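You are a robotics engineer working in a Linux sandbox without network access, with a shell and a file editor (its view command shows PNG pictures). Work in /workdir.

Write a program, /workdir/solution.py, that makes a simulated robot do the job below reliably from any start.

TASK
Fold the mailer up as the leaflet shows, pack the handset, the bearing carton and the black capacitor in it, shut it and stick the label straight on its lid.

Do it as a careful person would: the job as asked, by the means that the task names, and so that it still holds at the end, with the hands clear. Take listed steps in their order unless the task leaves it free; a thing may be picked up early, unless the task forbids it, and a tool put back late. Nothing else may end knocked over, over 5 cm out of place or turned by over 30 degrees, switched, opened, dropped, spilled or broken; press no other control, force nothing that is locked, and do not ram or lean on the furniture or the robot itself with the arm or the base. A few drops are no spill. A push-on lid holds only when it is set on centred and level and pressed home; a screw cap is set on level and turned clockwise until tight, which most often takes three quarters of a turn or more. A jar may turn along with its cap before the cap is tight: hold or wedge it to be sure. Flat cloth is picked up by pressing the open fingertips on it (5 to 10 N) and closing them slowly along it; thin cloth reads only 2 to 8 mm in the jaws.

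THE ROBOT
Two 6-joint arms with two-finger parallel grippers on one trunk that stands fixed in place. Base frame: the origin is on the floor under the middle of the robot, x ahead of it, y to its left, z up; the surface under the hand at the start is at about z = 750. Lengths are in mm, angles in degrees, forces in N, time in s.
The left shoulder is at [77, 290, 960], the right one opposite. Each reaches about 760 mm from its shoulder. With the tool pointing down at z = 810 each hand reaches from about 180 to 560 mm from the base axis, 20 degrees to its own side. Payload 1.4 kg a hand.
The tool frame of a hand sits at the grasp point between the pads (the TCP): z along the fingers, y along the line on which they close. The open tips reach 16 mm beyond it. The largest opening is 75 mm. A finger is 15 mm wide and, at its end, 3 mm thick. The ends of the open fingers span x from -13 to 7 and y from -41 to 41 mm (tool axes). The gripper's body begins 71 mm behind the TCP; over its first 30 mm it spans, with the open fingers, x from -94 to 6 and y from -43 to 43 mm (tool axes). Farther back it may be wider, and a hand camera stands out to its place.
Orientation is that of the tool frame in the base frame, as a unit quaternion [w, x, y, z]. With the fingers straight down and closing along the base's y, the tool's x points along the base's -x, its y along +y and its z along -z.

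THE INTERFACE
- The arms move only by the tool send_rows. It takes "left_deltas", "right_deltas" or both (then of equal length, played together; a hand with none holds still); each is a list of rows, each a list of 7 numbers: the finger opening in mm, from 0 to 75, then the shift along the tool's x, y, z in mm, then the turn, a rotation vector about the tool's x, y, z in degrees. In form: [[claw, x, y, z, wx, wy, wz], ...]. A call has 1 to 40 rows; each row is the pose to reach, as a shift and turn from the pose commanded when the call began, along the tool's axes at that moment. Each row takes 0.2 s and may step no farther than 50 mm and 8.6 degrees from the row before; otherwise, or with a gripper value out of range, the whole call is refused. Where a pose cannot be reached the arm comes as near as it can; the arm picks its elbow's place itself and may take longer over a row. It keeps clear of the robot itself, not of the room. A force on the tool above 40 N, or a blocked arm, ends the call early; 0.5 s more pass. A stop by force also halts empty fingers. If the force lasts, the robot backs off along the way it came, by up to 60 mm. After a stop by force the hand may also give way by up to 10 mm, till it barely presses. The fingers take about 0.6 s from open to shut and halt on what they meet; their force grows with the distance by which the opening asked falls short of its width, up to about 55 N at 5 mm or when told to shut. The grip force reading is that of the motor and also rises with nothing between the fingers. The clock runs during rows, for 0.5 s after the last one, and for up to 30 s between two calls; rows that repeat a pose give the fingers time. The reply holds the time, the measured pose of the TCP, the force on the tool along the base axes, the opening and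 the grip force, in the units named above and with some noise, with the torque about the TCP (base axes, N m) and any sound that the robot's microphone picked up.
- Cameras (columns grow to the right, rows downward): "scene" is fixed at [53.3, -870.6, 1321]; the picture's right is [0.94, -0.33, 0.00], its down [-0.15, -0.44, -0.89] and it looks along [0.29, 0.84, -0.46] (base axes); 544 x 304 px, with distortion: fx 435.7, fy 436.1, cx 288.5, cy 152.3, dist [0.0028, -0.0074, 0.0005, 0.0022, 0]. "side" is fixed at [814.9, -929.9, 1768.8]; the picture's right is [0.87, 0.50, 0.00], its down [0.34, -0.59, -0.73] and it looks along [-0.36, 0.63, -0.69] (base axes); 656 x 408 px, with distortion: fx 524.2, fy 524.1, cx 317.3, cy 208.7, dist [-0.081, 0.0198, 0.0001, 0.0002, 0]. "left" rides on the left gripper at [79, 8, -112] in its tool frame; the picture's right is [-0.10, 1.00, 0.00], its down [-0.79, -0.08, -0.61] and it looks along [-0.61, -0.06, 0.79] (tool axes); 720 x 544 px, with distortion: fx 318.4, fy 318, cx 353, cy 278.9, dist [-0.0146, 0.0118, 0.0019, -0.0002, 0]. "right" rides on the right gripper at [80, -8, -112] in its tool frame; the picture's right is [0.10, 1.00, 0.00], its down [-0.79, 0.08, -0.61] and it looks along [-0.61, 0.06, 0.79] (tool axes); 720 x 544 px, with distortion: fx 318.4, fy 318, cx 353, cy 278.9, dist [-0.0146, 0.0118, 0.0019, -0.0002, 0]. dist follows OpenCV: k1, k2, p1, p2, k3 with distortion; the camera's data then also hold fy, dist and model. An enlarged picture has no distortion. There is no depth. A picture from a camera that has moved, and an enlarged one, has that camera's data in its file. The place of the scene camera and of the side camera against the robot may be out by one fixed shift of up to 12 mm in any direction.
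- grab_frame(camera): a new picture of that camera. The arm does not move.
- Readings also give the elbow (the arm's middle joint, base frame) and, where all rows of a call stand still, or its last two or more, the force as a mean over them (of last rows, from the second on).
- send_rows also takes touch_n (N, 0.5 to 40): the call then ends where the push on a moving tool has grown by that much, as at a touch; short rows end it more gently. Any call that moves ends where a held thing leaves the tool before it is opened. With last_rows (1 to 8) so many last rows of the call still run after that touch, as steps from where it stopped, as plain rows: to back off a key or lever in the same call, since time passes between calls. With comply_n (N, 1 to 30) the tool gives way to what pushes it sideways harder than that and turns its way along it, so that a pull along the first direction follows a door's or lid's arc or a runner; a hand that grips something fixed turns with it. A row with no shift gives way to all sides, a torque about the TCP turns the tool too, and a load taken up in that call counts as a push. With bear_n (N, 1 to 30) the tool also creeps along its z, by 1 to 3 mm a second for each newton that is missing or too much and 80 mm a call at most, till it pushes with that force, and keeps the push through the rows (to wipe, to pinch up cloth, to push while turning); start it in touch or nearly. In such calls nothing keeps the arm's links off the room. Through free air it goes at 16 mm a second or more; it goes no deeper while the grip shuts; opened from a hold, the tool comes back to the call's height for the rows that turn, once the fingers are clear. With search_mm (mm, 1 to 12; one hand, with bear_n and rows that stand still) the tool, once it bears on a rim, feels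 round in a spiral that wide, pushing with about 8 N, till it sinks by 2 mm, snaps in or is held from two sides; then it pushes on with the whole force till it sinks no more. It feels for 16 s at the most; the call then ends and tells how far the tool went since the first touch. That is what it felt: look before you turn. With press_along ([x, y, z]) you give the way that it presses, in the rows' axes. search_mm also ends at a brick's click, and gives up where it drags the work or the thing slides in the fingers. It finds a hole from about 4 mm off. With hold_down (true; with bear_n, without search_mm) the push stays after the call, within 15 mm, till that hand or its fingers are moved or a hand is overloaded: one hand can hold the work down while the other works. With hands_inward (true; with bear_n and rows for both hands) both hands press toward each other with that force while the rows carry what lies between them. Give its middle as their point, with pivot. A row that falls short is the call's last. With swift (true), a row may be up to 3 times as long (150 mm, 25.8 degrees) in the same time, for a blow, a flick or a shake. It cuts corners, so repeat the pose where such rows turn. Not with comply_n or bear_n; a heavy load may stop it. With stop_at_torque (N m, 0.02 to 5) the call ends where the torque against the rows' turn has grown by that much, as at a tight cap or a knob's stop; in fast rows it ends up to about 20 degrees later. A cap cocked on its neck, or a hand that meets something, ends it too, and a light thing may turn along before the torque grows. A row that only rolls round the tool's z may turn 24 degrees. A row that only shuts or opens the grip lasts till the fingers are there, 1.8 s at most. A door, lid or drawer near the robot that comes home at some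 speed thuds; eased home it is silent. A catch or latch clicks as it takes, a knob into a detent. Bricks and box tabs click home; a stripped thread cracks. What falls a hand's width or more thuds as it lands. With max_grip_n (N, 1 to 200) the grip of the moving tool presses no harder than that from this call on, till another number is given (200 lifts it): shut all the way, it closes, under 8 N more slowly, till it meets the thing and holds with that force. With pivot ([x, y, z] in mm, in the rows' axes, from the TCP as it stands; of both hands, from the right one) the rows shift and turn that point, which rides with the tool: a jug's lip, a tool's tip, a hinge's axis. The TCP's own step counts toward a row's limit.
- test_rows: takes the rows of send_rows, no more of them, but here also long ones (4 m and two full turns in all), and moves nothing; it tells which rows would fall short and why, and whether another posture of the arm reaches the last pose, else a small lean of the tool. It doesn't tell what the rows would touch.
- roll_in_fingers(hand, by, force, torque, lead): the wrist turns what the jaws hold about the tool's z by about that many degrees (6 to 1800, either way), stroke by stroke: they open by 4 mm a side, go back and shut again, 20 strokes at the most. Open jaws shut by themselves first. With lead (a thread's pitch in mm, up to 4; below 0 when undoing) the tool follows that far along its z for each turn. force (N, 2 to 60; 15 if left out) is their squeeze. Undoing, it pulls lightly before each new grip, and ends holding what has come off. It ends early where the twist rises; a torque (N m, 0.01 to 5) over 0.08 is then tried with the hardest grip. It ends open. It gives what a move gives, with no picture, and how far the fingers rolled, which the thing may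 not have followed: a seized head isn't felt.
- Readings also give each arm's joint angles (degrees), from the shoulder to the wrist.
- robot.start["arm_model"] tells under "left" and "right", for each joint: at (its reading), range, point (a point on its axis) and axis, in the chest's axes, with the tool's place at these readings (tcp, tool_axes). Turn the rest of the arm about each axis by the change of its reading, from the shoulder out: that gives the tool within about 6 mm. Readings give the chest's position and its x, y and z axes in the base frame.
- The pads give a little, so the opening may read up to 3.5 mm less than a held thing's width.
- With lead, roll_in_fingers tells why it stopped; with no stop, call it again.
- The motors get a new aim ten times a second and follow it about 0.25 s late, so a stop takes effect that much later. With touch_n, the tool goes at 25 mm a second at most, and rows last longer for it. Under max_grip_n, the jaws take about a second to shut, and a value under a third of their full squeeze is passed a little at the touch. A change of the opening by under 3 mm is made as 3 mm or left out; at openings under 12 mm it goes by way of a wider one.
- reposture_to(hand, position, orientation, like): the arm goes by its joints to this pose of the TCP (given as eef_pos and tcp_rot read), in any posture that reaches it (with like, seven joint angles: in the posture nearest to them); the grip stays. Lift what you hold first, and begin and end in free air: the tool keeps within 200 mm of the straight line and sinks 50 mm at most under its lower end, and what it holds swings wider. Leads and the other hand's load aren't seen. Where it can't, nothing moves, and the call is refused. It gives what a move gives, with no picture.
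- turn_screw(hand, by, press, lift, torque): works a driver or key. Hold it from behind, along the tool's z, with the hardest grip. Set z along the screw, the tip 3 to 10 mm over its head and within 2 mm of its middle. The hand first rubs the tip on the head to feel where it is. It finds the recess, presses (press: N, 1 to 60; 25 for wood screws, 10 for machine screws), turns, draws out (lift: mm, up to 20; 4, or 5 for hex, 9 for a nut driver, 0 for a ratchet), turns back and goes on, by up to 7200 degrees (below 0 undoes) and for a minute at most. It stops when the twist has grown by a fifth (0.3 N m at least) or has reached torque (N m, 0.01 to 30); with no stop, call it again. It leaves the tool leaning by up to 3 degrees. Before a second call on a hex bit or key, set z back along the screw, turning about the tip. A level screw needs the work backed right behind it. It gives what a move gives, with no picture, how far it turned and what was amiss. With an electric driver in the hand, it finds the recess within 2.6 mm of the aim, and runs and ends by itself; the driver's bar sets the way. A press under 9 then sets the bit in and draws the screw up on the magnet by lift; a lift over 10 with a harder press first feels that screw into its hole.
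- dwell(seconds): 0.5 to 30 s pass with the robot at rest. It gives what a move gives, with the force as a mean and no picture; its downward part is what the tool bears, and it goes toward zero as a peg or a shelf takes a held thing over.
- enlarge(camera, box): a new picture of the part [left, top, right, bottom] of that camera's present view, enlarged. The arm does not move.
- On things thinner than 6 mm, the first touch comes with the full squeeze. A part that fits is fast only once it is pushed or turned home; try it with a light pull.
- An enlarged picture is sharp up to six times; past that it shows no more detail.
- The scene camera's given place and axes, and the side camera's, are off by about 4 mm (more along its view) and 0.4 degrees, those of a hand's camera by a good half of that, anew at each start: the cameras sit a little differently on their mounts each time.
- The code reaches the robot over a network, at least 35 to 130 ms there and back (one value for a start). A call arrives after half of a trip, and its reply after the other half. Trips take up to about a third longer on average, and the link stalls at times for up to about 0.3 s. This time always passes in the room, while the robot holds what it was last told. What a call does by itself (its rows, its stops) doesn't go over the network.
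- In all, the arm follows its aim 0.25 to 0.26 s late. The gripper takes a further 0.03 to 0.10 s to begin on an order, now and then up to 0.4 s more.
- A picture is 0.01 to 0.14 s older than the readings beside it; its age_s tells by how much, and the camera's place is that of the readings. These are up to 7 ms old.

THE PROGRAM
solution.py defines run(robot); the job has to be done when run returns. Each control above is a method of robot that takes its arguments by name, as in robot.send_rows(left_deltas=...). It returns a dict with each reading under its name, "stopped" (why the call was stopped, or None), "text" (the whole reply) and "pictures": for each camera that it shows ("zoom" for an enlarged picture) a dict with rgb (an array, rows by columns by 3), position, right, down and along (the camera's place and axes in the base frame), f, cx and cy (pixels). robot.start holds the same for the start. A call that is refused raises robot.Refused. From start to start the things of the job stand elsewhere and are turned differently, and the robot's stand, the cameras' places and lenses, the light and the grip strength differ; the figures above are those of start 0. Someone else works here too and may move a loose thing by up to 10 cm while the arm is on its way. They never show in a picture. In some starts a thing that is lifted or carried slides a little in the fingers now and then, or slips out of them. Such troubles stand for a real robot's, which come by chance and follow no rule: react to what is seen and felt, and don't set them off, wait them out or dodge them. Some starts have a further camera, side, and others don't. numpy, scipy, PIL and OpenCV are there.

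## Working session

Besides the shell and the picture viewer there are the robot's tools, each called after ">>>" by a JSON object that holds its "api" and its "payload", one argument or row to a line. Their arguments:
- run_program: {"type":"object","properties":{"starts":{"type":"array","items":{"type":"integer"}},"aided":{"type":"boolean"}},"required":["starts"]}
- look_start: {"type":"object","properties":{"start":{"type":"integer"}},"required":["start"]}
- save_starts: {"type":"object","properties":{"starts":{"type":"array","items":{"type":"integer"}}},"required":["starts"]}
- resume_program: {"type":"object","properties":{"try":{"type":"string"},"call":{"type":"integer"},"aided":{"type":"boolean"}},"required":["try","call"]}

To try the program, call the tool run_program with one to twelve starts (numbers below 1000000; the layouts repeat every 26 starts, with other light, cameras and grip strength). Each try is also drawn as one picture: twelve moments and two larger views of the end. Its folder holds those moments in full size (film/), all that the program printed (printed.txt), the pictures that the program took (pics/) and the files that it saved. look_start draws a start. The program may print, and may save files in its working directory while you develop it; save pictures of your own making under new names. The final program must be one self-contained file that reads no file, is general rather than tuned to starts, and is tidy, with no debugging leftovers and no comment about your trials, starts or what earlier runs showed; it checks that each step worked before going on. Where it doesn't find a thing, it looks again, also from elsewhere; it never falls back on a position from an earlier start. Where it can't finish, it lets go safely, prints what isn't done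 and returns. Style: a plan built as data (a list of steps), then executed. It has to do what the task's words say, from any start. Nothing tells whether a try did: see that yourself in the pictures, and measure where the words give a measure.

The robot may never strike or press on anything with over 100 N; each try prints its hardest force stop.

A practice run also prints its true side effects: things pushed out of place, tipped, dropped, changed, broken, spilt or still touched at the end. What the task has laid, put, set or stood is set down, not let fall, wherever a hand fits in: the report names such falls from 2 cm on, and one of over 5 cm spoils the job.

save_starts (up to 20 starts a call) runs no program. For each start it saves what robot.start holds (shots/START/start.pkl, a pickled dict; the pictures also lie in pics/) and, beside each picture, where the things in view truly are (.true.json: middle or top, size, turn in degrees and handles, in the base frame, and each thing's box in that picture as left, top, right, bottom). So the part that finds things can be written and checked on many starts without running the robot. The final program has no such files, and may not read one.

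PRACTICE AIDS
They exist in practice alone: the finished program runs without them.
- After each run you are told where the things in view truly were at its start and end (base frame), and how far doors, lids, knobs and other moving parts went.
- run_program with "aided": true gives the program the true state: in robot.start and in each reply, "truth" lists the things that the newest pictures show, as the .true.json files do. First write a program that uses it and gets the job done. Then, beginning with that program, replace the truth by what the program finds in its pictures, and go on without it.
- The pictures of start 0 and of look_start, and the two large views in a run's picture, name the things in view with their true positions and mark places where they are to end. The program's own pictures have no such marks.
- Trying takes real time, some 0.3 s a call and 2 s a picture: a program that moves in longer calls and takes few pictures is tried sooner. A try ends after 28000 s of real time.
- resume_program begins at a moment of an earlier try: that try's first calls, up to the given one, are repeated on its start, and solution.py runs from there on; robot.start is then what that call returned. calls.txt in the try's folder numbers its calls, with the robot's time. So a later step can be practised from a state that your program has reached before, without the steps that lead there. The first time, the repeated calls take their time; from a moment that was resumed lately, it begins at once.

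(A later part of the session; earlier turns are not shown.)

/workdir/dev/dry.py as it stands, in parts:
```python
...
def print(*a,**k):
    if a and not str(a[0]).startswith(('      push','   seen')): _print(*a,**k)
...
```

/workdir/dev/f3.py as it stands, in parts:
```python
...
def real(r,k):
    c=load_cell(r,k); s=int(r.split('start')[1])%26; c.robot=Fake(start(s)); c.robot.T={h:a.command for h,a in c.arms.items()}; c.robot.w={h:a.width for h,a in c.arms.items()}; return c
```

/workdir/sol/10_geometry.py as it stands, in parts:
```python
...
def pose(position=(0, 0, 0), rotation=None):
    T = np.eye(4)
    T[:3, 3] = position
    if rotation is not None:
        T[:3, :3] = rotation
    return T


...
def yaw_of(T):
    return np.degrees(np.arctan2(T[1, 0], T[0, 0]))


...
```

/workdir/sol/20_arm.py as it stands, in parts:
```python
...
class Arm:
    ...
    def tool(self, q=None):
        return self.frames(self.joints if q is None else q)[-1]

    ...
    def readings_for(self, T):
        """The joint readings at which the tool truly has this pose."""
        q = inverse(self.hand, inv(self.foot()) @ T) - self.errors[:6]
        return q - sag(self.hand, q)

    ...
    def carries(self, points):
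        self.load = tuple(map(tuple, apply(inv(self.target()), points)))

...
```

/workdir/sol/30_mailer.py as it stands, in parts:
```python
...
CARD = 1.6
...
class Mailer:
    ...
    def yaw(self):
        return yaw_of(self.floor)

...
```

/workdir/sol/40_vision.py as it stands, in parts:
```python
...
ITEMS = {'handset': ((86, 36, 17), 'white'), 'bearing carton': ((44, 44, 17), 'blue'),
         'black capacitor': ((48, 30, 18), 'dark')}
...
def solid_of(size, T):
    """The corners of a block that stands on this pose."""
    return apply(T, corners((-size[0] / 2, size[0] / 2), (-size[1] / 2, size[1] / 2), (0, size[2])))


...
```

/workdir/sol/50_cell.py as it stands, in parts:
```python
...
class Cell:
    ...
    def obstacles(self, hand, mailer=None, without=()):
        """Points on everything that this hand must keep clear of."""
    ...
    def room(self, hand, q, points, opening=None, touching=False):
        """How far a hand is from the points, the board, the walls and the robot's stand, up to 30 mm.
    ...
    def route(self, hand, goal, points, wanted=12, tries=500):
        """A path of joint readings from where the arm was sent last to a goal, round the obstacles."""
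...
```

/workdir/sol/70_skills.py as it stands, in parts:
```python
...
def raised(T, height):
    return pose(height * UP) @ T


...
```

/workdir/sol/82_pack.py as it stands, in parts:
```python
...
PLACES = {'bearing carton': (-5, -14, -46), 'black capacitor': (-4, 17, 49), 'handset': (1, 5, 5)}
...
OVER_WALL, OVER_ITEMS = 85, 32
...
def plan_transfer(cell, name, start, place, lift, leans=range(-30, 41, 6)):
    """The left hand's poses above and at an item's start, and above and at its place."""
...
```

```bash
cd /workdir; cat sol/82_pack.py; cat sol/90_plan.py
```

```text
# ---------------------------------------------------------------------------- packing

# Where an item is set down in the box, and the y to which it is then slid: by the walls the open hand has no room.
PLACES = {'bearing carton': (-5, -14, -46), 'black capacitor': (-4, 17, 49), 'handset': (1, 5, 5)}
ITEM_GRIP = 11
OVER_WALL, OVER_ITEMS = 85, 32
UNDER_LID = (30, 36)      # the leans with which the hand clears the upright lid


def footprint(name, T):
    length, width, _ = ITEMS[name][0]
    return apply(T, block_cloud((-length / 2, length / 2), (-width / 2, width / 2), (0, 0), 8))


def plan_transfer(cell, name, start, place, lift, leans=range(-30, 41, 6)):
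    """The left hand's poses above and at an item's start, and above and at its place."""
    (length, width, _), _ = ITEMS[name]
    turns = [pose(rotation=rz(angle)) for angle in range(0, 360, 90 if length == width else 180)]
    grips = list(product(leans, (0, -length / 8, length / 8)))
    options = [(start @ turn_ @ grip, place @ pose(rotation=rz(flip)) @ grip)
               for lean, shift in grips for grip in [standing((shift, 0, 4), aim(0, lean, 0))]
               for turn_, flip in product(turns, (0, 180))]
    penalties = np.repeat([abs(lean) / 20 + abs(shift) / 4 for lean, shift in grips], len(options) // len(grips))
    return cell.choose('left', options, lambda option, k: raised(option[k // 2], lift * (1 - k % 2)),
                       [cell.obstacles('left', without=(name,))] * 4, [width + 30, width + 30, width, width + 4], penalties=penalties)


def find_again(cell, name):
    """Look for an item from where the hand is, and else from above its surroundings."""
    views = [cell.view('left')]
    if not (track_item(cell, name, views) or spot_item(cell, name, views)):
        spots = cell.items[name][:2, 3] + [(0, 0), (60, 80), (0, -100), (-60, 100), (100, 0)]
        if not any(track_item(cell, name, views[-1:]) or spot_item(cell, name, views) for views in views_from_above(cell, 'left', spots)):
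            raise Trouble(f'the {name} is not to be seen')


def set_down(cell, T):
    cell.glide('left', [raised(T, 24)])
    cell.settle('left')
    cell.glide('left', [raised(T, -3)], speed=30, wait=0.2)
    if cell.miss('left')[2] < -12:
        raise Trouble('the item does not get down to its place')


def home_in(cell, name, place, lift):
    """Bring the open hand close over an item, looking at it on the way; gives the poses of its transfer."""
    for _ in range(5):
        start = cell.items[name]
        poses = plan_transfer(cell, name, start, place, lift)
        follow = lambda T: cell.items[name] @ inv(start) @ T
        for height in (OVER_WALL, OVER_ITEMS):
            cell.travel('left', raised(follow(poses[1]), height), ITEMS[name][0][1] + 26)
            find_again(cell, name)
            if max(gap(start, cell.items[name])) > 12:
                break
        else:
            return *map(follow, poses[:2]), *poses[2:]
    raise Trouble(f'the {name} does not stay where it is seen')


def transfer(cell, name, place, lift):
    """Pick an item up and set it down in a place."""
    arm, size = cell.arms['left'], ITEMS[name][0]
    park(cell, 'right')
    poses = home_in(cell, name, place, lift)
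    cell.travel('left', raised(poses[1], OVER_ITEMS))
    cell.glide('left', [raised(poses[1], 3)])
    cell.settle('left')
    cell.glide('left', [poses[1]])
    if abs(cell.grip('left', 0, ITEM_GRIP, 1.6) - size[1] + 1) > 4:
        raise Trouble(f'the {name} is not in the fingers')
    snap(cell, 'gripped', ('left',)); tipinfo(cell, 'left')
    arm.carries(solid_of(size, cell.items[name]))
    try:
        cell.glide('left', [raised(poses[1], OVER_ITEMS)], ZERO, 100)
        (cell.approach if lift == OVER_WALL else cell.travel)('left', poses[2], speed=140, without=(name,))
        cell.settle('left', 2, 1)
        set_down(cell, poses[3])
        cell.items[name] = place
    except Trouble:
        if arm.width > size[1] - 6:
            cell.travel('left', raised(poses[1], OVER_ITEMS), speed=140, without=(name,))
            set_down(cell, poses[1])
        raise
    finally:
        arm.load = ()
    snap(cell, 'set down', ('left',)); tipinfo(cell, 'left')
    cell.grip('left', size[1] + 6)
    cell.glide('left', [raised(poses[3], OVER_WALL)], ZERO, 90)


def set_aside(cell, name, beside=NOTHING):
    """Take an item to a free place on the board, where it lies well for packing."""
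    things = cKDTree(np.vstack([cell.obstacles('left', without=(name, 'other hand')), beside])[:, :2])
    places = [pose((x, y, BOARD_Z), rz(yaw)) for x, y, yaw in product(range(260, 561, 15), range(100, 501, 15), range(0, 180, 30))]

    def cost(T):
        points = footprint(name, T)[:, :2]
        room = min(things.query(points)[0].min(), 15 + min(points[:, 0].min() - cell.edge, cell.end - points[:, 1].max()), 38)
        return abs(T[:2, 3] - (410, 300)).sum() / 20 + abs(yaw_of(T) - 90) / 10 - room if room > 20 else np.inf

    for place in sorted((T for T in places if cost(T) < np.inf), key=cost)[:60]:
        if possible(plan_transfer, cell, name, place, place, OVER_WALL, UNDER_LID[1:]) \
                and possible(plan_transfer, cell, name, cell.items[name], place, OVER_ITEMS):
            transfer(cell, name, place, OVER_ITEMS)
            cell.grip('left', ITEMS[name][0][1] + 26)
            return find_again(cell, name)
    raise Trouble(f'there is no free place for the {name}')


def work_area(cell):
    """Where the blank is to be tipped and folded, and where the open lid would hinder the hand from picking."""
    floor = cell.mailer.floor
    if not ready_to_tip(cell, floor):
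        floor = lying(cell.edge + 97, floor[1, 3], -11)
    x, y, _ = packing_place(cell)
    floors = (floor, drawn_in(cell) @ pose((12, 6, 0)) @ floor, lying(*work_place(cell)))
    return np.vstack([Mailer(T).cloud() for T in floors] + [block_cloud((x - 30, x + 160), (y, y + 195), (BOARD_Z, BOARD_Z), 12)])


def in_the_way(cell):
    area = cKDTree(work_area(cell)[:, :2])
    return [name for name, T in cell.items.items() if area.query(footprint(name, T)[:, :2])[0].min() < 15]


def clear_space(cell):
    for name in in_the_way(cell):
        set_aside(cell, name, work_area(cell))


def in_box_frame(cell, name):
    return apply(inv(cell.mailer.floor), footprint(name, cell.items[name]))[:, :2]


def packed(cell, name):
    """Whether an item was last seen on the box's floor, clear of where the lid's flaps go in."""
    return (abs(in_box_frame(cell, name)).max(0) < (60, 79)).all()


def still_to_slide(cell, name):
    _, first, last = PLACES[name]
    return np.sign(last - first) * (last - in_box_frame(cell, name)[:, 1].mean()) > 5


def look_into_box(cell, name):
    middle = cell.mailer.point('floor', 0, 0, CARD / 2)
    cell.travel('left', cell.vantage('left', middle, 260, heading=cell.mailer.yaw(), lean=10), 75)
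    views = [cell.view('left')]
    if not (track_item(cell, name, views) or spot_item(cell, name, views, partial(covers, cell.mailer.floor, (112, 160), margin=0), middle[2])):
        find_again(cell, name)
        raise Trouble(f'the {name} is not in the box')
    print('   seen', apply(inv(cell.mailer.floor), cell.items[name][:3, 3]))


def put_in(cell, name):
    """Set an item down in the box; one that lies awkwardly is first turned on the board."""
    if not packed(cell, name):
        place = cell.mailer.floor @ pose((*PLACES[name][:2], CARD / 2))
        if not possible(plan_transfer, cell, name, cell.items[name], place, OVER_WALL):
            set_aside(cell, name)
        transfer(cell, name, place, OVER_WALL)
        look_into_box(cell, name)


def slide_over(cell, name):
    """Push an item toward its side wall with the shut fingertips."""
    goal = PLACES[name][2]
    s = np.sign(goal)
    for _ in range(3):
        points = in_box_frame(cell, name)
        (x, y), side = points.mean(0), s * (s * points[:, 1]).min()
        if not still_to_slide(cell, name):
            return
        tips = [cell.mailer.point('floor', x + 3, at_y, 5) for at_y in (side - 13 * s, side + goal - y - 4 * s)]
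        rotations = [aim(cell.mailer.yaw(), lean, 0) for lean in range(18, 43, 6)]
        above, beside, pushed = cell.choose('left', rotations, lambda R, k: raised(standing(tips[k // 2], R), OVER_WALL * (k == 0)),
                                            [cell.obstacles('left', without=(name,))] * 3)
        cell.travel('left', above, 0)
        cell.glide('left', [raised(beside, 22)])
        cell.settle('left', 2, 1)
        cell.glide('left', [beside, pushed], speed=40)
        cell.settle('left', 2, 1)
        cell.glide('left', [beside, above], ZERO, 90)
        cell.items[name] = pose((goal - y) * cell.mailer.floor[:3, 1]) @ cell.items[name]
        look_into_box(cell, name)
# ---------------------------------------------------------------------------- the plan

Stage = namedtuple('Stage', 'job done creases steps')      # creases: those that a mishap in this stage may leave anywhere


def bent(*limits):
    """The check that creases, each followed by its least angle, are folded."""
    return lambda cell: all(cell.mailer.angles[crease] > least for crease, least in zip(limits[::2], limits[1::2]))


def side_stage(side, place):
    holder = OTHER[side]
    parts = [f'{side} {part}' for part in ('outer', 'top', 'inner', 'back ear', 'front ear')]
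    return Stage(f'fold the {side} ears in and roll the {side} wall over them', lambda cell: rolled_in(cell, side), ['back', *parts],
                 [(hold_box, holder), (shift_box, holder, place), (square_back_wall, side), (fold_back_ear, side),
                  (fold_front_ear, side), (square_back_wall, side), (roll_side, side)])


def packing_stage(name):
    return Stage(f'pack the {name}', lambda cell: packed(cell, name) and not still_to_slide(cell, name), [],
                 [(park, 'right'), (put_in, name), (slide_over, name)])


PLAN = [
    Stage('find the mailer, the items and the label', lambda cell: cell.label is not None, None,
          [(find_mailer,), (calibrate_arms,), (survey,)]),
    Stage('clear the space', lambda cell: not in_the_way(cell), [], [(clear_space,)]),
    Stage('lift the lid off the board', bent('back', 15), ['front', 'back', 'left wing'],
          [(slide_to_edge,), (clear_space,), (tip_blank,), (take_wing,), (bend_front_wall,), (carry_blank,), (bend_back_wall,)]),
    Stage('fold the back wall up', bent('back', UPRIGHT), ['back', 'lid', 'left wing'], [(retake_wing,), (raise_back_wall,)]),
    Stage('fold the front wall up', bent('front', UPRIGHT), ['front'], [(raise_front_wall,)]),
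    side_stage('left', work_place),
    Stage('let the box go', lambda cell: not cell.pinches('right'), [], [(release_box, 'right')]),
    side_stage('right', place_off_feeder),
    Stage('draw the box to where it is packed', lambda cell: off_place(place_of(cell.mailer), packing_place(cell)) < 60, [],
          [(hold_box, 'left'), (shift_box, 'left', packing_place), (release_box, 'left')]),
    *map(packing_stage, PLACES),
    Stage('fold the tuck and the right wing in', bent('tuck', FLAPS['tuck'][2], 'right wing', FLAPS['right wing'][2]),
          ['lid', 'tuck', 'right wing'],
          [(look_at_box,), (hold_lid, 'left', 'left wing'), (fold_flap, 'right', 'tuck'), (fold_flap, 'right', 'right wing'),
           (release_lid, 'left')]),
    Stage('fold the left wing in', bent('left wing', FLAPS['left wing'][2]), ['lid', 'tuck', 'left wing'],
          [(hold_lid, 'right', 'tuck'), (fold_flap, 'left', 'left wing'), (release_lid, 'right')]),
    Stage('shut the lid', bent('lid', SHUT - 4), ['lid', 'tuck'], [(shut_lid,), (press_lid,)]),
    Stage('peel the label off its feeder', lambda cell: cell.label_grip is not None, [], [(peel_label,)]),
    Stage('stick the label on the lid', lambda cell: cell.labelled, [], [(lay_label,), (stick_label,), (smooth_label,)]),
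    Stage('leave the lid shut', bent('lid', SHUT - 4), ['lid'], [(shut_lid,), (press_lid,)]),
]


# ---------------------------------------------------------------------------- carrying it out

ATTEMPTS = 5


def free_hand(cell, hand):
    """Stop pressing, let go and draw back."""
    arm = cell.arms[hand]
    insist(cell, hand, arm.tool(), ZERO, 60)
    if arm.tip()[2] < BOARD_Z + 15:
        with suppress(Trouble):
            insist(cell, hand, raised(arm.target(), 9), ZERO, 40)
    if arm.tip()[2] < BOARD_Z + 100 or cell.touches(hand):
        cell.grip(hand, min(75, arm.width + 14))
        for distance in (70, 35):
            with suppress(Trouble):
                return insist(cell, hand, backed(arm.target(), distance), ZERO, 60)


def recover(cell, creases):
    """After a mishap: free the hands, but for one that holds the label, and see how the mailer lies now."""
    hands = [hand for hand in HANDS if hand == 'left' or cell.label_grip is None]
    for hand in hands:
        free_hand(cell, hand)
    if creases is None:
        return
    cell.mailer = cell.mailer.level()
    for height in (30, 110):
        with suppress(Trouble):
            for hand in hands:
                watch(cell, hand, height)
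            cell.look(hands, dict.fromkeys(creases, 22), (30, 30, 0.3, 0.2, 0.2, 12))
            return cell.look(hands, dict.fromkeys(creases, 5))
    raise Trouble('the mailer is not to be seen')


def perform(cell, action, *arguments):
    action(cell, *arguments)


def carry_out(cell, stage):
    """Take a stage's steps and check its result; after a mishap, look again and try anew."""
    for _ in range(ATTEMPTS):
        try:
            for step in stage.steps:
                perform(cell, *step)
            if stage.done(cell):
                return True
            raise Trouble('the result is not as it should be')
        except (Trouble, cell.robot.Refused) as trouble:
            print(f'Trying to {stage.job}: {trouble}')
        with suppress(Trouble, cell.robot.Refused):
            recover(cell, stage.creases)
            if stage.done(cell):
                return True
    return False


def run(robot):
    cell = Cell(robot)
    for number, stage in enumerate(PLAN):
        if not carry_out(cell, stage):
            print('Not done: ' + '; '.join(later.job for later in PLAN[number:]) + '.')
            break
    else:
        print('The mailer is folded, packed, shut and labelled.')
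    for hand, action in product(HANDS, (free_hand, park)):
        with suppress(Trouble, robot.Refused):
            action(cell, hand)
```

```bash
cd /workdir; bash dev/lg.sh 082_start12 "== 33 " 70 220; cat dev/f3.py; cat dev/lg.sh; cat dev/harness.py
```

```text
== 33 put_in bearing carton (call 800)
 [821 t712 gripped] (true [424.9 -48.3 763. ] 0 tilt 0) front 90/90 back 87/? lid 10/? LFE 86/90 LBE 89/90 LO 91/90 LT 90/88 LI 84/92 RFE 89/? RBE 88/? RO 91/? RT 90/88 RI 88/?
 [821 ] l tip(m) [-170.8 225.7 6.3] miss [-0.3 0.2 -0.2] F [-0.5 1. 0.2] w 43.8
FAILED Trouble('the left hand finds no way to [407. -62. 869.]') ['put_in:2407', 'transfer:2322', 'approach:1172', 'travel:1152', 'route:1038']
 [833 ] l tip(m) [-167.3 224.3 6.7] miss [-3.8 1.6 -3.6] F [-0.5 -0.2 2.6] w 43.8
 [833 ] r tip(m) [ -97.3 -351.3 187.3] miss [-1.3 0.4 0.6] F [ 0.8 -0.7 -0.1] w 30.1
 [837 t722 fail] (true [424.9 -48.3 763. ] 0 tilt 0) front 90/90 back 87/? lid 10/? LFE 86/90 LBE 89/90 LO 91/90 LT 90/88 LI 84/92 RFE 89/? RBE 88/? RO 91/? RT 90/88 RI 88/?
Trying to pack the bearing carton: the left hand finds no way to [407. -62. 869.]
 [859 t732 recovered] (true [424.9 -48.3 763. ] 0 tilt 0) front 90/? back 87/? lid 10/? LFE 86/90 LBE 89/? LO 91/90 LT 90/88 LI 84/92 RFE 89/? RBE 88/? RO 91/90 RT 90/88 RI 88/92
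== 32 park right (call 859)
== 33 put_in bearing carton (call 861)
 [882 t750 gripped] (true [424.9 -48.3 763. ] 0 tilt 0) front 90/90 back 87/? lid 10/? LFE 86/90 LBE 89/90 LO 91/90 LT 90/88 LI 84/92 RFE 89/? RBE 88/? RO 91/? RT 90/88 RI 88/?
 [882 ] l tip(m) [-170.4 224.8 6.1] miss [ 1.4 -0.3 -0.1] F [-0.8 0.2 0. ] w 44.2
FAILED Trouble('the left hand finds no way to [407. -62. 869.]') ['put_in:2407', 'transfer:2322', 'approach:1172', 'travel:1152', 'route:1038']
 [894 ] l tip(m) [-166.3 224.2 6.1] miss [-2.7 0.2 -3. ] F [0. 0.6 3.8] w 43.8
 [894 ] r tip(m) [ -97.3 -350.9 187.1] miss [-1.1 -0.3 0.9] F [ 0.8 -0.2 0.1] w 30.1
 [898 t759 fail] (true [424.9 -48.3 763. ] 0 tilt 0) front 90/90 back 87/? lid 10/? LFE 86/90 LBE 89/90 LO 91/90 LT 90/88 LI 84/92 RFE 89/? RBE 88/? RO 91/? RT 90/88 RI 88/?
Trying to pack the bearing carton: the left hand finds no way to [407. -62. 869.]
 [920 t769 recovered] (true [424.9 -48.3 763. ] 0 tilt 0) front 90/? back 87/? lid 10/? LFE 86/90 LBE 89/? LO 91/90 LT 90/88 LI 84/92 RFE 89/? RBE 88/? RO 91/90 RT 90/88 RI 88/92
== 32 park right (call 920)
== 33 put_in bearing carton (call 922)
 [943 t787 gripped] (true [424.9 -48.3 763. ] 0 tilt 0) front 90/90 back 87/? lid 10/? LFE 86/90 LBE 89/90 LO 91/90 LT 90/88 LI 84/92 RFE 89/? RBE 88/? RO 91/? RT 90/88 RI 88/?
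 [943 ] l tip(m) [-167.1 225.8 5.9] miss [0.9 0.3 0.2] F [-1. 0.6 -0.2] w 43.8
FAILED Trouble('the left hand finds no way to [407. -62. 869.]') ['put_in:2407', 'transfer:2322', 'approach:1172', 'travel:1152', 'route:1038']
 [955 ] l tip(m) [-164.8 225.6 5.7] miss [-1.4 0.5 -2.5] F [-1.9 0.2 5.5] w 43.8
 [955 ] r tip(m) [ -99.5 -351.6 186.5] miss [1.1 0.6 1.3] F [ 1.2 -0.4 0.1] w 30.1
 [959 t796 fail] (true [424.9 -48.3 763. ] 0 tilt 0) front 90/90 back 87/? lid 10/? LFE 86/90 LBE 89/90 LO 91/90 LT 90/88 LI 84/92 RFE 89/? RBE 88/? RO 91/? RT 90/88 RI 88/?
Trying to pack the bearing carton: the left hand finds no way to [407. -62. 869.]
 [981 t807 recovered] (true [424.9 -48.3 763. ] 0 tilt 0) front 90/? back 87/? lid 10/? LFE 86/90 LBE 89/? LO 91/90 LT 90/88 LI 84/92 RFE 89/? RBE 88/? RO 91/90 RT 90/88 RI 88/92
Not done: pack the bearing carton; pack the black capacitor; pack the handset; fold the tuck and the right wing in; fold the left wing in; shut the lid; peel the label off its feeder; stick the label on the lid; leave th
 [990 t815 end] (true [424.9 -48.3 763. ] 0 tilt 0) front 90/? back 87/? lid 10/? LFE 86/90 LBE 89/? LO 91/? LT 90/88 LI 84/? RFE 89/90 RBE 88/90 RO 91/90 RT 90/88 RI 88/92
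exec(open('/workdir/dev/dry.py').read().split("if __name__")[0])
def real(r,k):
    c=load_cell(r,k); s=int(r.split('start')[1])%26; c.robot=Fake(start(s)); c.robot.T={h:a.command for h,a in c.arms.items()}; c.robot.w={h:a.width for h,a in c.arms.items()}; return c
# lg.sh run from_pattern lines
awk "/$2/{p=1} p" runs/$1/detail.txt | grep -v "VERDICT.*joint [46]" | grep -v MOVED | sed -e 's/ M \[[^]]*\] yaw [-0-9.]*//' -e 's/real [0-9]* cpu [0-9]*//' -e 's/  */ /g' | cut -c1-${4:-200} | head -$3


# ======== dev harness
final_run=run
import pickle, time, traceback, glob, os
np.set_printoptions(precision=1, suppress=True, linewidth=220)
import builtins
def print(*a,**k):
    t=' '.join(map(str,a))
    if LOGGING: open('detail.txt','a').write(t+'\n')
    if not LOGGING or t.startswith(('Trying','Not done','The mailer','   label-lid')): builtins.print(t[:150] if LOGGING else t,**k)
LOGGING=False
class Spy:
    def __init__(s, robot, n=0):
        s._r=robot; s.start=robot.start; s.Refused=robot.Refused; s.n=n; s.truth=robot.start.get('truth'); s.clock=0; s.pic=None; s.log=[]
    def __getattr__(s, name):
        f=getattr(s._r,name)
        def call(**k):
            r=f(**k); s.n+=1
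            if r.get('truth') is not None: s.truth=r['truth']
            s.clock=r.get('clock',s.clock)
            for t in r.get('truth') or []:
                if t['name'] in ('mailer','label',*ITEMS):
                    p=np.array(t['centre']); o=s.__dict__.setdefault('last',{}).get(t['name'],p); s.last[t['name']]=p
                    if np.linalg.norm(p-o)>12: print('   MOVED',s.n,t['name'],o,'->',p,'yaw',t['yaw'],'tilt',t['tilt'])
            if r.get('pictures'): s.pic=list(r['pictures'].values())[0]
            for key in r:
                if 'sound' in key or 'heard' in key: print('   SOUND',s.n,key,r[key])
            if name=='test_rows' and 'every row' not in r['text']: print('   VERDICT',s.n,r['text'][:200].replace('\n',' '))
            if name=='send_rows':
                t=r['text'].split('clock')[0].strip()
                if t or r['stopped']: print('   TEXT',s.n,r['stopped'],t[:400])
                for l in r['text'].split('\n'):
                    if 'out of reach' in l or 'leant' in l: print('   REACH',s.n,l[:220])
                s.log.append((s.n,{a:b for a,b in r.items() if a not in('pictures',)}))
            return r
        return call
def state_of(cell):
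    d=dict(cell.__dict__); d.pop('robot'); d['arms']={h:dict(a.__dict__) for h,a in cell.arms.items()}
    d['mailer']=None if cell.mailer is None else (cell.mailer.floor,cell.mailer.angles); return d
def restore(cell,d):
    d=dict(d); arms={}; d.setdefault('clicks',0); d.setdefault('end',400. if d['label'] is None else d['label'][1,3]+760); d.setdefault('labelled',False); d.setdefault('label_grip',None)
    for h,a in d['arms'].items(): arms[h]=Arm(h); arms[h].__dict__.update(a)
    d['arms']=arms; d['mailer']=d['mailer'] and Mailer(*d['mailer']); cell.__dict__.update(d)
TNAME={'front wall':'front','back wall':'back','lid':'lid','tuck flap':'tuck'}
def true_state(cell):
    fl=None; ang={}
    for t in cell.robot.truth or []:
        n=t['name']
        if n=='mailer': fl=(np.array(t['centre']),t['yaw']+90,t['tilt'])
        elif n.startswith('mailer ') and 'now' in t:
            k=n[7:]; k=TNAME.get(k,k).replace(' outer wall',' outer').replace(' inner wall',' inner').replace(' wall top',' top').replace(' lid wing',' wing'); ang[k]=t['now']
    return fl,ang
def short(n): return ''.join(w[0] for w in n.split()).upper() if ' ' in n else n
def report(cell,tag=''):
    m=cell.mailer; fl,ang=true_state(cell); s='   [%d t%.0f %s]'%(cell.robot.n,cell.robot.clock,tag)
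    if m is not None:
        s+=' M %s yaw %.1f'%(m.floor[:3,3],m.yaw())
        if fl is not None:
            W=getattr(cell,'to_world',np.eye(4)); s+=' (true %s %.0f tilt %s)'%(apply(W,fl[0]),wrap(fl[1]+yaw_of(W)),fl[2])
        s+=' '+' '.join('%s %.0f/%s'%(short(n),m.angles.get(n,-999),'%.0f'%ang[n] if n in ang else '?') for n in list(CREASES)+[k for k in ang if k not in CREASES] if (abs(m.angles.get(n,9))>2.5 or abs(ang.get(n,0))>2.5) and not (m.angles['left inner']>45 and m.angles['right inner']>45 and not cell.items.get('handset',np.eye(4))[2,3]<762.5 and n.split()[-1] in ('ear','outer','top','inner')))
    print(s)
def tipinfo(cell,h,tag=''):
    a=cell.arms[h]; print('   [%d %s] %s tip(m) %s miss %s F %s w %.1f'%(cell.robot.n,tag,h[0],apply(inv(cell.mailer.floor),a.tip()),cell.miss(h),a.force,a.width))
_view=Cell.view
def spy_view(cell,camera,*a):
    v=_view(cell,camera,*a)
    if isinstance(cell.robot,Spy):
        st=state_of(cell); st.pop('fixed')
        pickle.dump(dict(pic=cell.robot.pic,camera=v.camera,clear=np.packbits(v.clear),name=camera,state=st,truth=cell.robot.truth),open('v%04d.pkl'%cell.robot.n,'wb'))
    return v
Cell.view=spy_view
def snap(cell,tag='',cams=('scene','side')):
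    if not cams: cell.robot.grab_frame(camera='scene')
    for c in cams:
        if c in HANDS or c in cell.fixed: cell.view(c)
    report(cell,tag)
def run(robot):
    global PLAN, recover, ATTEMPTS, LOGGING
    LOGGING=True
    k0=0; flat=[(i,st) for i,S in enumerate(PLAN) for st in S.steps]; ATTEMPTS=TRIES
    if RESUME:
        run_,k0=RESUME; ck=pickle.load(open(glob.glob('/workdir/runs/%s/ck%02d.pkl'%(run_,k0))[0],'rb'))
        cell=Cell.__new__(Cell); restore(cell,ck['state']); cell.robot=Spy(robot,ck['n'])
    else: cell=Cell(Spy(robot))
    class Stop(BaseException): pass
    skip=[k0]
    def wrapped(k,action):
        def go(cell,*args):
            if k<skip[0]: return
            skip[0]=0
            if not os.path.exists('ck%02d.pkl'%k): pickle.dump(dict(state=state_of(cell),n=cell.robot.n),open('ck%02d.pkl'%k,'wb'))
            if k==STOP: raise Stop
            t=time.time(); c=time.process_time(); n=cell.robot.n; print('== %d %s %s (call %d)'%(k,action.__name__,' '.join(getattr(a,'__name__',a) for a in args),cell.robot.n))
            try: action(cell,*args)
            except Exception as e:
                print('FAILED',repr(e),[f.name+':'+str(f.lineno) for f in traceback.extract_tb(e.__traceback__)][1:])
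                for h in HANDS: cell.mailer and tipinfo(cell,h)
                try: snap(cell,'fail',('scene','side','left','right'))
                except Exception as e2: print(repr(e2))
                raise
            finally: pickle.dump(cell.robot.log,open('log.pkl','wb'))
            if action is calibrate_arms:
                fl,_=true_state(cell)
                if fl is not None: cell.to_world=cell.mailer.floor@inv(lying(fl[0][0],fl[0][1],fl[1]))
            if cell.robot.n>n and action is not park: report(cell,'real %.0f cpu %.0f'%(time.time()-t,time.process_time()-c))
        return go
    PLAN=[S._replace(steps=[(wrapped(k,st[0]),*st[1:]) for k,(j,st) in enumerate(flat) if j==i]) for i,S in enumerate(PLAN) if i>=flat[k0][0]]
    _recover=recover
    def recover(cell,creases):
        try: _recover(cell,creases)
        except Exception as e:
            print('RECOVERY FAILED',repr(e),[f.name+':'+str(f.lineno) for f in traceback.extract_tb(e.__traceback__)][1:]); raise
        finally: report(cell,'recovered')
    globals()['Cell']=lambda r:cell
    try: final_run(cell.robot)
    except Stop: pass
    snap(cell,'end',('side',))
    T={t['name']:t for t in cell.robot.truth or []}
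    if 'label' in T and 'mailer lid' in T and hasattr(cell,'to_world'):
        t=T['label']; y=T['mailer']['yaw']+90 if 'mailer' in T else cell.mailer.yaw()-yaw_of(cell.to_world)
        print('   label-lid',rz(-y)@(np.subtract(t['centre'],T['mailer lid']['centre'])),'yaw %.0f'%wrap(t['yaw']+90-y,90),'tilt',t['tilt'])
```

```bash
cd /workdir; cat sol/10_geometry.py sol/20_arm.py
```

```text
"""Fold the mailer, pack it, shut it and label it.

The arms are first calibrated against the flat blank. Every crease is then folded well past
its place, so that it springs back to where it belongs and no hand has to hold it there.
Lengths are in mm, angles in degrees, forces in N; a pose is a 4 x 4 matrix in the base frame.
"""
import re
from collections import namedtuple
from contextlib import suppress
from copy import copy
from functools import lru_cache, partial
from itertools import product

import cv2
import numpy as np
from scipy.ndimage import map_coordinates
from scipy.optimize import least_squares
from scipy.spatial import ConvexHull, cKDTree
from scipy.spatial.transform import Rotation


class Trouble(Exception):
    """A step did not work."""


class OutOfReach(Trouble):
    """The robot would not make a move."""


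class Slip(Trouble):
    """A move ended because what was between the fingers gave way or left them."""


# ---------------------------------------------------------------------------- geometry

DOWN = np.diag([-1.0, 1.0, -1.0])
UP = np.array([0.0, 0.0, 1.0])
ZERO = np.zeros(3)
NOTHING = np.zeros((0, 3))


def rx(deg):
    c, s = np.cos(np.radians(deg)), np.sin(np.radians(deg))
    return np.array([[1, 0, 0], [0, c, -s], [0, s, c]])


def ry(deg):
    c, s = np.cos(np.radians(deg)), np.sin(np.radians(deg))
    return np.array([[c, 0, s], [0, 1, 0], [-s, 0, c]])


def rz(deg):
    c, s = np.cos(np.radians(deg)), np.sin(np.radians(deg))
    return np.array([[c, -s, 0], [s, c, 0], [0, 0, 1]])


def turn(vector):
    return cv2.Rodrigues(np.radians(np.asarray(vector, float)))[0]


def turn_vector(matrix):
    return Rotation.from_matrix(matrix).as_rotvec(degrees=True)


def unit(v):
    return np.asarray(v, float) / np.linalg.norm(v)


def wrap(deg, period=360):
    return (deg + period / 2) % period - period / 2


def pose(position=(0, 0, 0), rotation=None):
    T = np.eye(4)
    T[:3, 3] = position
    if rotation is not None:
        T[:3, :3] = rotation
    return T


def about(point, rotation):
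    """The motion that turns about a point."""
    return pose(np.asarray(point, float) - rotation @ point, rotation)


def inv(T):
    return pose(-T[:3, :3].T @ T[:3, 3], T[:3, :3].T)


def apply(T, points):
    return np.asarray(points, float) @ T[:3, :3].T + T[:3, 3]


def yaw_of(T):
    return np.degrees(np.arctan2(T[1, 0], T[0, 0]))


def blend(A, B, t):
    w = turn_vector(A[:3, :3].T @ B[:3, :3])
    return pose(A[:3, 3] + t * (B[:3, 3] - A[:3, 3]), A[:3, :3] @ turn(w * t))


def gap(A, B):
    """Distance and angle between two poses."""
    cosine = (np.trace(A[:3, :3].T @ B[:3, :3]) - 1) / 2
    return np.linalg.norm(B[:3, 3] - A[:3, 3]), np.degrees(np.arccos(np.clip(cosine, -1, 1)))


def aim(heading, lean, spin):
    """Fingers that lean from straight down toward a heading, spun about their own axis."""
    return rz(heading) @ ry(-lean) @ rz(spin) @ DOWN


def corners(xs, ys, zs):
    return np.array(list(product(xs, ys, zs)), float)


def spaced(a, b, step):
    return np.linspace(a, b, int(np.ceil(np.linalg.norm(np.subtract(b, a)) / step)) + 1)


def block_cloud(xs, ys, zs, step):
    """Points on the faces of a block."""
    points = corners(spaced(*xs, step), spaced(*ys, step), spaced(*zs, step))
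    return points[(np.isclose(points, points.min(0)) | np.isclose(points, points.max(0))).any(1)]


def thinned(points, step=6):
    return points[np.unique(points // step @ (1, 1e3, 1e6), return_index=True)[1]]


def inside(outline, points):
    """Which of the 2-d points lie in the polygon."""
    a, b = outline[:, None, :], np.roll(outline, -1, 0)[:, None, :]
    x, y = points[:, 0], points[:, 1]
    dy = b[..., 1] - a[..., 1]
    cross = a[..., 0] + (y - a[..., 1]) * (b[..., 0] - a[..., 0]) / np.where(dy == 0, 1e-9, dy)
    return (((a[..., 1] > y) != (b[..., 1] > y)) & (x < cross)).sum(0) % 2 == 1


def climb(score, start, steps, halvings):
    """Pattern search for the highest score."""
    best, steps = np.array(start, float), np.array(steps, float)
    top = score(best)
    for _ in range(halvings):
        for _ in range(8):
            before = top
            for step in np.vstack([np.diag(steps), -np.diag(steps)]):
                value = score(best + step)
                if value > top:
                    best, top = best + step, value
            if top == before:
                break
        steps = steps / 2
    return best, top
# ---------------------------------------------------------------------------- the arms' build

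HANDS = ('left', 'right')
SIGN = {'left': 1, 'right': -1}
OTHER = {'left': 'right', 'right': 'left'}
JOINT_RANGE = np.array([[-148, 173], [-88, 118], [22, 167], [-88, 88], [2, 178], [-118, 118]], float)
STIFFNESS = np.array([80, 80, 80, 30, 15, 10.0])           # N m per radian
FRICTION = np.array([0.2, 0.75, 0.52, 0.34, 0.34, 0.32])   # degrees by which a joint trails
SAG = np.array([0, 0.04, 0.12, 0.4, 0.3, 0.2])             # degrees per N m that no reading shows
MASSES = ((1.47, (0, 0, 132)), (0.98, (125, 0, 55)), (0.47, (0, 0, -40)), (0.4, (0, 0, -20)), (0.7, (-40, 0, -100)))
TIP = np.array([-1.0, 0.0, 14.0])
WRIST = np.array([-44, 0, -166.3])
FINGER = ((0, 12.6, 3), (40, 43, 8), (53, 53, 13), (71, 99, 21), (87, 99, 25))   # height, width, thickness


def link_frames(hand, q):
    """Frames of the turret, upper arm, forearm, wrist link, roll motor and tool."""
    s = SIGN[hand]
    turret = pose((60, 300 * s, 960), rz(-s * q[0]))
    upper = turret @ pose((20, 0, 0), ry(q[1]))
    fore = upper @ pose((0, 0, 264), ry(q[2] - 90))
    wrist = fore @ pose((245, 0, 60), ry(q[3] - 90))
    motor = wrist @ pose((0, 0, -74), rx(s * (q[4] - 90)))
    tool = motor @ pose(rotation=rz(s * q[5])) @ pose((-44, 0, -166.3), DOWN)
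    return turret, upper, fore, wrist, motor, tool


def forward(hand, q):
    return link_frames(hand, q)[-1]


def inverse(hand, T):
    """Joint angles for a tool pose; the elbow is stretched where the pose is too far away."""
    s = SIGN[hand]
    w = apply(T, WRIST) - (60, 300 * s, 960)
    yaw = np.degrees(np.arctan2(w[1], w[0]))
    M = rz(-yaw) @ T[:3, :3] @ DOWN
    pitch = np.arctan2(M[0, 2], M[2, 2])
    side = np.degrees(np.arcsin(min(1, max(-1, -M[1, 2]))))
    roll = np.degrees(np.arctan2(M[1, 0], M[1, 1]))
    r = np.hypot(w[0], w[1]) - 20 + 74 * np.sin(pitch)
    z = w[2] + 74 * np.cos(pitch)
    fore = np.hypot(245, 60)
    c = min(1, max(-1, (r * r + z * z - 264 ** 2 - fore ** 2) / (2 * 264 * fore)))
    bend = np.arccos(c)
    q2 = np.degrees(np.arctan2(r, z) - np.arctan2(fore * np.sin(bend), 264 + fore * c))
    q3 = np.degrees(bend + np.arctan2(60, 245))
    return np.array([-s * yaw, q2, q3, 180 + np.degrees(pitch) - q2 - q3, 90 + s * side, s * roll])


def within_range(q):
    return q.clip(JOINT_RANGE[:, 0] + 0.5, JOINT_RANGE[:, 1] - 0.5)


def read_pose(reading, hand):
    w, x, y, z = reading[hand + '_tcp_rot']
    return pose(reading[hand + '_eef_pos'], Rotation.from_quat([x, y, z, w]).as_matrix())


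def at(point, rotation, tip=TIP):
    """The tool pose that has the fingertips at a point."""
    return pose(np.asarray(point, float) - rotation @ tip, rotation)


def joint_margin(q):
    return min((q - JOINT_RANGE[:, 0]).min(), (JOINT_RANGE[:, 1] - q).min())


def joint_axes(hand, frames):
    """Direction of, and a point on, each joint's axis."""
    turret, upper, fore, wrist, motor, _ = frames
    s = SIGN[hand]
    axes = [-s * UP, upper[:3, 1], fore[:3, 1], wrist[:3, 1], s * motor[:3, 0], s * motor[:3, 2]]
    return np.array(axes), np.array([F[:3, 3] for F in (turret, upper, fore, wrist, motor, motor)])


def joint_torques(hand, q, force):
    """What each joint must give, in N m, for the fingertips to push with a force."""
    frames = link_frames(hand, q)
    axes, origins = joint_axes(hand, frames)
    return (np.cross(apply(frames[-1], TIP) - origins, force) * axes).sum(1) / 1000


def sag(hand, q):
    """How far the arm's own weight bends each joint."""
    frames = link_frames(hand, q)
    axes, origins = joint_axes(hand, frames)
    mass = np.array([0] + [m for m, _ in MASSES])
    centres = np.array([(0, 0, 0)] + [apply(F, c) for F, (_, c) in zip(frames[1:], MASSES)])
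    arms = np.triu(np.ones((6, 6))) * mass
    levers = arms @ centres - arms.sum(1)[:, None] * origins
    return SAG * 9.81e-3 * (levers[:, 0] * axes[:, 1] - levers[:, 1] * axes[:, 0])


class Shape:
    """A union of convex parts."""

    def __init__(self, parts):
        hulls = [np.unique(ConvexHull(part).equations.round(4), axis=0) for part in parts]
        self.parts = parts
        self.planes = np.vstack(hulls).astype(np.float32)
        self.starts = np.cumsum([0] + [len(hull) for hull in hulls[:-1]])
        self.vertices = np.vstack(parts)
        self.bounds = self.vertices.min(0) - 30, self.vertices.max(0) + 30
        self.cloud = np.unique(np.vstack([
            spaced(part[i], part[j], 14) for part in parts for face in ConvexHull(part).simplices
            for i, j in zip(face, np.roll(face, 1))]) // 9 * 9 + 4.5, axis=0)

    def distances(self, points):
        beyond = self.planes[:, :3] @ points.T.astype(np.float32) + self.planes[:, 3:]
        return np.maximum.reduceat(beyond, self.starts).min(0)

    def clearance(self, T, points, grant=lambda local: 0):
        """How far the shape, at a pose, is from the nearest point, up to 30 mm."""
        local = apply(inv(T), points)
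        local = local[((local > self.bounds[0]) & (local < self.bounds[1])).all(1)]
        return (self.distances(local) + grant(local)).min(initial=30)


@lru_cache(maxsize=None)
def hand_shape(opening, load):
    """The gripper with its camera and the corners of what it carries, in the tool frame."""
    parts = [np.array(load)] if load else []
    for s in (1, -1):
        cuts = [corners((5 - width, 5), (s * opening / 2, s * (opening / 2 + thick)), (16 - height,))
                for height, width, thick in FINGER]
        parts += [np.vstack(pair) for pair in zip(cuts, cuts[1:])]
        parts.append(corners((35 * s - 44, 49 * s - 44), (s * opening / 2, s * (opening / 2 - 44)), (-60, -71)))
    ring = [rz(a) @ (33, 0, 0) for a in range(0, 360, 45)]
    parts.append(corners((-94, 6), (-46, 46), (-71, -101)))
    parts.append(np.array([p + (-44, 0, z) for p in ring for z in (-101, -196)]))
    parts.append(corners((-15, 70), (-10, 10), (-104, -120)))
    parts.append(corners((62, 99), (-22, 22), (-93, -131)))
    return Shape(parts)


def link_spheres(frames):
    """Centres of spheres of 40 mm radius that cover the wrist with its motor, and the forearm."""
    fore, wrist, motor = (F[:3, 3] for F in frames[2:5])
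    return np.vstack([apply(frames[3], [(74, 0, -74), (42, 0, -74)]), np.linspace(motor, wrist, 3), np.linspace(wrist, fore, 7)[1:]])


def link_clearance(spheres, points):
    near = points[((points > spheres.min(0) - 70) & (points < spheres.max(0) + 70)).all(1)]
    return np.linalg.norm(near[:, None] - spheres, axis=2).min(initial=70) - 40


def arm_cloud(frames, shape):
    shell = corners((-23, 23), (-23, 23), (-23, 23))
    return np.vstack([apply(frames[-1], shape.cloud)] + [shell + centre for centre in link_spheres(frames)])


class Arm:
    """One arm: how its readings err, what it was told and where it is."""

    def __init__(self, hand):
        self.hand = hand
        self.errors = np.zeros(17)      # joint zeros, foot shift, foot tilt, camera shift, camera turn
        self.mount = np.eye(4)
        self.joints = np.zeros(6)
        self.command = np.eye(4)
        self.adrift = False             # the robot fell short of a row and took another pose for the command
        self.goal = np.zeros(6)
        self.lead = np.zeros(6)
        self.heading = np.zeros(6)
        self.opening = 75.0
        self.width = 75.0
        self.force = np.zeros(3)
        self.load = ()

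    def foot(self):
        tilt = rx(self.errors[9]) @ ry(self.errors[10])
        return pose(self.errors[6:9]) @ about((60, 300 * SIGN[self.hand], 900), tilt)

    def frames(self, q):
        """True link frames at these readings."""
        foot = self.foot()
        return [foot @ F for F in link_frames(self.hand, q + self.errors[:6] + sag(self.hand, q))]

    def tool(self, q=None):
        return self.frames(self.joints if q is None else q)[-1]

    def target(self):
        return self.tool(self.goal)

    def tip(self):
        return apply(self.tool(), TIP)

    def camera(self, q=None):
        return self.tool(q) @ pose(self.errors[11:14]) @ self.mount @ pose(rotation=turn(self.errors[14:17]))

    def readings_for(self, T):
        """The joint readings at which the tool truly has this pose."""
        q = inverse(self.hand, inv(self.foot()) @ T) - self.errors[:6]
        return q - sag(self.hand, q)

    def lead_for(self, T, force):
        """How far the joints must be sent beyond a pose for the fingertips to push with a force."""
        return np.degrees(joint_torques(self.hand, self.readings_for(T), force) / STIFFNESS)

    def row_to(self, T, opening):
        step = inv(self.command) @ T
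        return [float(v) for v in (opening, *step[:3, 3], *turn_vector(step[:3, :3]))]

    def shape(self, opening=None):
        return hand_shape(int(np.ceil((self.opening if opening is None else opening) / 5) * 5), self.load)

    def carries(self, points):
        self.load = tuple(map(tuple, apply(inv(self.target()), points)))

    def cloud(self, q=None, opening=None):
        return arm_cloud(self.frames(self.joints if q is None else q), self.shape(opening))

    def sent_cloud(self):
        """Points on the arm where it is commanded to be: that is what the robot keeps the other arm clear of."""
        return arm_cloud(link_frames(self.hand, self.goal + self.lead), self.shape())
```

```bash
cd /workdir; cat dev/dry.py | head -80; cat > dev/r1.py <<'EOF'
exec(open('/workdir/dev/f3.py').read())
import time
c=real('082_start12',33)
name='bearing carton'
print(c.items[name][:3,3], yaw_of(c.items[name]), c.mailer.floor[:3,3], c.mailer.yaw(), c.edge)
for n,T in c.items.items(): print(n,T[:3,3])
place = c.mailer.floor @ pose((*PLACES[name][:2], CARD / 2))
poses=plan_transfer(c,name,c.items[name],place,OVER_WALL)
arm=c.arms['left']
for T in poses: print(T[:3,3], arm.readings_for(T), T[:3,2])
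arm.opening=0
arm.goal=arm.readings_for(poses[1]); arm.carries(solid_of(ITEMS[name][0], c.items[name]))
arm.goal=arm.readings_for(raised(poses[1],OVER_ITEMS))
pts=c.obstacles('left',without=(name,))
g=arm.readings_for(poses[2])
for t in np.linspace(0,1,21):
    q=arm.goal+t*(g-arm.goal); print(round(t,2), arm.tool(q)[:3,3], round(c.room('left',q,pts),1))
t=time.time()
try: print(c.route('left',g,pts))
except Trouble as e: print(e)
print(time.time()-t)
EOF
python3 dev/r1.py
```

```text
# dry.py first_step last_step layouts...   kinematic dry run without physics or pictures
exec(open('/workdir/dev/lib.py').read())
_layout,_P=pickle.load(open('/workdir/dev/sph9.pkl','rb'))
_X=np.array([(x,sg*y,z,r) for (l,kind),(x,y,z,r) in zip(_layout,_P) for sg in ((1,-1) if kind else (0,))]); _L=np.array([l if l<6 or sg>0 else 7 for l,kind in _layout for sg in ((1,-1) if kind else (0,))])
def arm_gap(P,w):
    C=[]
    for h in HANDS:
        F=list(link_frames(h,inverse(h,P[h]))); sg=SIGN[h]; M=np.diag([1,sg,1,1.]); A=np.array([f@M for f in F+[F[5]@pose((0,sg*w[h]/2,0)),F[5]@pose((0,-sg*w[h]/2,0))]])
        C.append(np.einsum('sij,sj->si',A[_L,:3],np.c_[_X[:,:3],np.ones(len(_X))]))
    return (np.linalg.norm(C[0][:,None]-C[1],axis=2)-_X[:,3][:,None]-_X[:,3]).min()
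class Fake:
    Refused=KeyError
    n=0; clock=0; truth=None
    def __init__(s,st): s.start=st; s.T={h:rpose(st,h) for h in HANDS}; s.w={h:75 for h in HANDS}
    def reply(s):
        r={'stopped':None,'text':'','heard':'click'}
        for h in HANDS:
            q=Rotation.from_matrix(s.T[h][:3,:3]).as_quat(); r[h+'_eef_pos']=s.T[h][:3,3]; r[h+'_tcp_rot']=q[[3,0,1,2]]; r[h+'_gripper_width']=s.w[h]; r[h+'_ft_force']=[0,0,0]
        return r
    def test_rows(s,**k):
        n=len(next(iter(k.values())))
        for i in range(n):
            P={h:s.T[h]@pose(k[h+'_deltas'][i][1:4],turn(k[h+'_deltas'][i][4:7])) if h+'_deltas' in k else s.T[h] for h in HANDS}
            w={h:k[h+'_deltas'][i][0] if h+'_deltas' in k else s.w[h] for h in HANDS}
            if arm_gap(P,w)<0: s.refusals+=1; return {'text':'falls short: row %d: the arm would meet the other arm'%(i+1)}
        return {'text':'every row'}
    refusals=0
    def dwell(s,seconds): s.clock+=seconds; return s.reply()
    def send_rows(s,**k):
        s.n+=1
        for h in HANDS:
            if h+'_deltas' in k:
                rows=k[h+'_deltas']; P=[np.eye(4)]+[pose(d[1:4],turn(d[4:7])) for d in rows]
                g=np.array([gap(a,b) for a,b in zip(P,P[1:])]); assert (g.max(0)<(50,8.6)).all(),g
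                s.T[h]=s.T[h]@P[-1]; n=len(rows)
                s.w[h]=rows[-1][0] or (1.5 if k.get('max_grip_n',0)>=15 or s.w[h]==1.5 else 0)
        s.clock+=.2*n+.7
        return s.reply()
def fake_cell(s):
    T=things(s); c=Cell(Fake(start(s))); M=T['mailer']; c.mailer=Mailer(lying(*M['centre'][:2],M['yaw']+90)); L=T['label']['centre']
    c.label=pose(L); c.edge=L[0]-178.; c.end=L[1]+760.; c.unseen=np.zeros((0,3))
    c.items={n:pose((*T[n]['centre'][:2],BOARD_Z),rz(T[n]['yaw']+(90 if n=='handset' else 0))) for n in ITEMS}
    if SEED:
        f=sorted(glob.glob('/workdir/runs/07[67]_start*/ck03.pkl')); A=pickle.load(open(f[RNG.integers(len(f))],'rb'))['state']['arms']
        for h in HANDS: c.arms[h].errors=A[h]['errors']
        c.mailer=c.mailer.moved(pose((*RNG.normal(0,4,2),0))); c.edge+=RNG.normal(0,3); c.end-=RNG.uniform(0,25)
    for h in ('right','left'): park(c,h)
    return c
SEED=int(os.environ.get('SEED',0)); RNG=np.random.default_rng(SEED)
def look(s,cams,ad=None,floor_doubt=FLAT_ON_BOARD):
    if not SEED: return
    import inspect
    who=inspect.stack()[1].function; m=s.mailer; N=RNG.normal
    if who=='approach': return
    amp={'look_at_flat_blank':(2.5,1),'raise_back_wall':(5,2.5),'raise_front_wall':(3,1.5),'roll_side':(2,1),'shift_box':(2.5,1.5),'release_box':(2,1),'carry_blank':(3,1.5)}.get(who,(.7,.3))
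    d=N(0,amp[0],2); a=N(0,amp[1])
    if who=='raise_back_wall': d+=(7,0); a+=3.5
    m=m.moved(pose((*d,0))@about(m.floor[:3,3],rz(a)))
    if who=='tip_blank': m=m.moved(about((s.edge,0,BOARD_Z),ry(N(0,2))))
    if who=='carry_blank': m=m.folded({'front':m.angles['front']+N(-2,2.5)})
    if who=='raise_back_wall': m=m.folded({'back':86+N(0,2),'lid':abs(4+N(0,2)),'left wing':abs(N(8,6))})
    if who=='fold_over':
        p=[n for n in ad if ad[n]==14][0]; m=m.folded({p:m.angles[p]+N(-1.5,2)})
        if p=='left back ear': m=m.folded({'back':m.angles['back']-abs(N(0,6))})
    s.mailer=m
Cell.look=look
snap=tipinfo=report=lab=lambda *a,**k:0
Cell.view=lambda s,c:None
refind_block=lambda v,size,T,*a:(T,1)
match_solid=lambda *a:1
spot_item=spot_label=lambda *a,**k:True
label_offset=lambda *a:np.eye(4)
_lib=look_into_box
def look_into_box(c,n):
    import inspect
    _lib(c,n)
_aside=set_aside
def set_aside(c,n,*a):
    p=c.items[n][:2,3]; _aside(c,n,*a); print('    aside',n,bool(a),p,c.items[n][:2,3],round(yaw_of(c.items[n])))
_bs=back_swing
[252.6 172.2 762. ] 0.37499999999999767 [424.9 -47.7 762.8] 0.41560730641689375 239.25
handset [377.8 234.3 762. ]
bearing carton [252.6 172.2 762. ]
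black capacitor [485.8 234.  762. ]
[252.5 185.5 867.4] [ 18.6 -10.8 141.1  38.3  61.6 -65.1] [ 0.  -0.5 -0.9]
[252.5 185.5 782.4] [ 18.6   5.1 151.7  12.   61.6 -65.1] [ 0.  -0.5 -0.9]
[406.8 -61.9 869. ] [ 49.2  43.4  70.6  44.9 112.2  48.8] [ 0.5  0.  -0.9]
[406.8 -61.9 784. ] [ 49.2  49.8  79.4  29.7 112.2  48.8] [ 0.5  0.  -0.9]
0.0 [252.5 185.6 814.3] 30.0
0.05 [263.9 181.  818.4] 30.0
0.1 [275.1 175.4 822.4] 30.0
0.15 [286.1 168.8 826.4] 30.0
0.2 [296.7 161.1 830.4] 30.0
0.25 [307.  152.5 834.2] 30.0
0.3 [317.  142.9 837.9] 30.0
0.35 [326.5 132.4 841.4] 30.0
0.4 [335.6 121.  844.8] 30.0
0.45 [344.3 108.8 847.8] 30.0
0.5 [352.5  95.8 850.7] 22.0
0.55 [360.2  82.1 853.3] 7.5
0.6 [367.5  67.7 855.7] 1.5
0.65 [374.2  52.8 857.8] 4.4
0.7 [380.5  37.4 859.8] 4.6
0.75 [386.2  21.5 861.5] 4.8
0.8 [391.4   5.2 863.1] 3.9
0.85 [396.1 -11.3 864.6] 3.9
0.9 [400.2 -28.  866.1] 1.9
0.95 [403.7 -44.9 867.5] 3.2
1.0 [406.7 -61.8 869. ] 5.3
the left hand finds no way to [407. -62. 869.]
2.140674591064453
```

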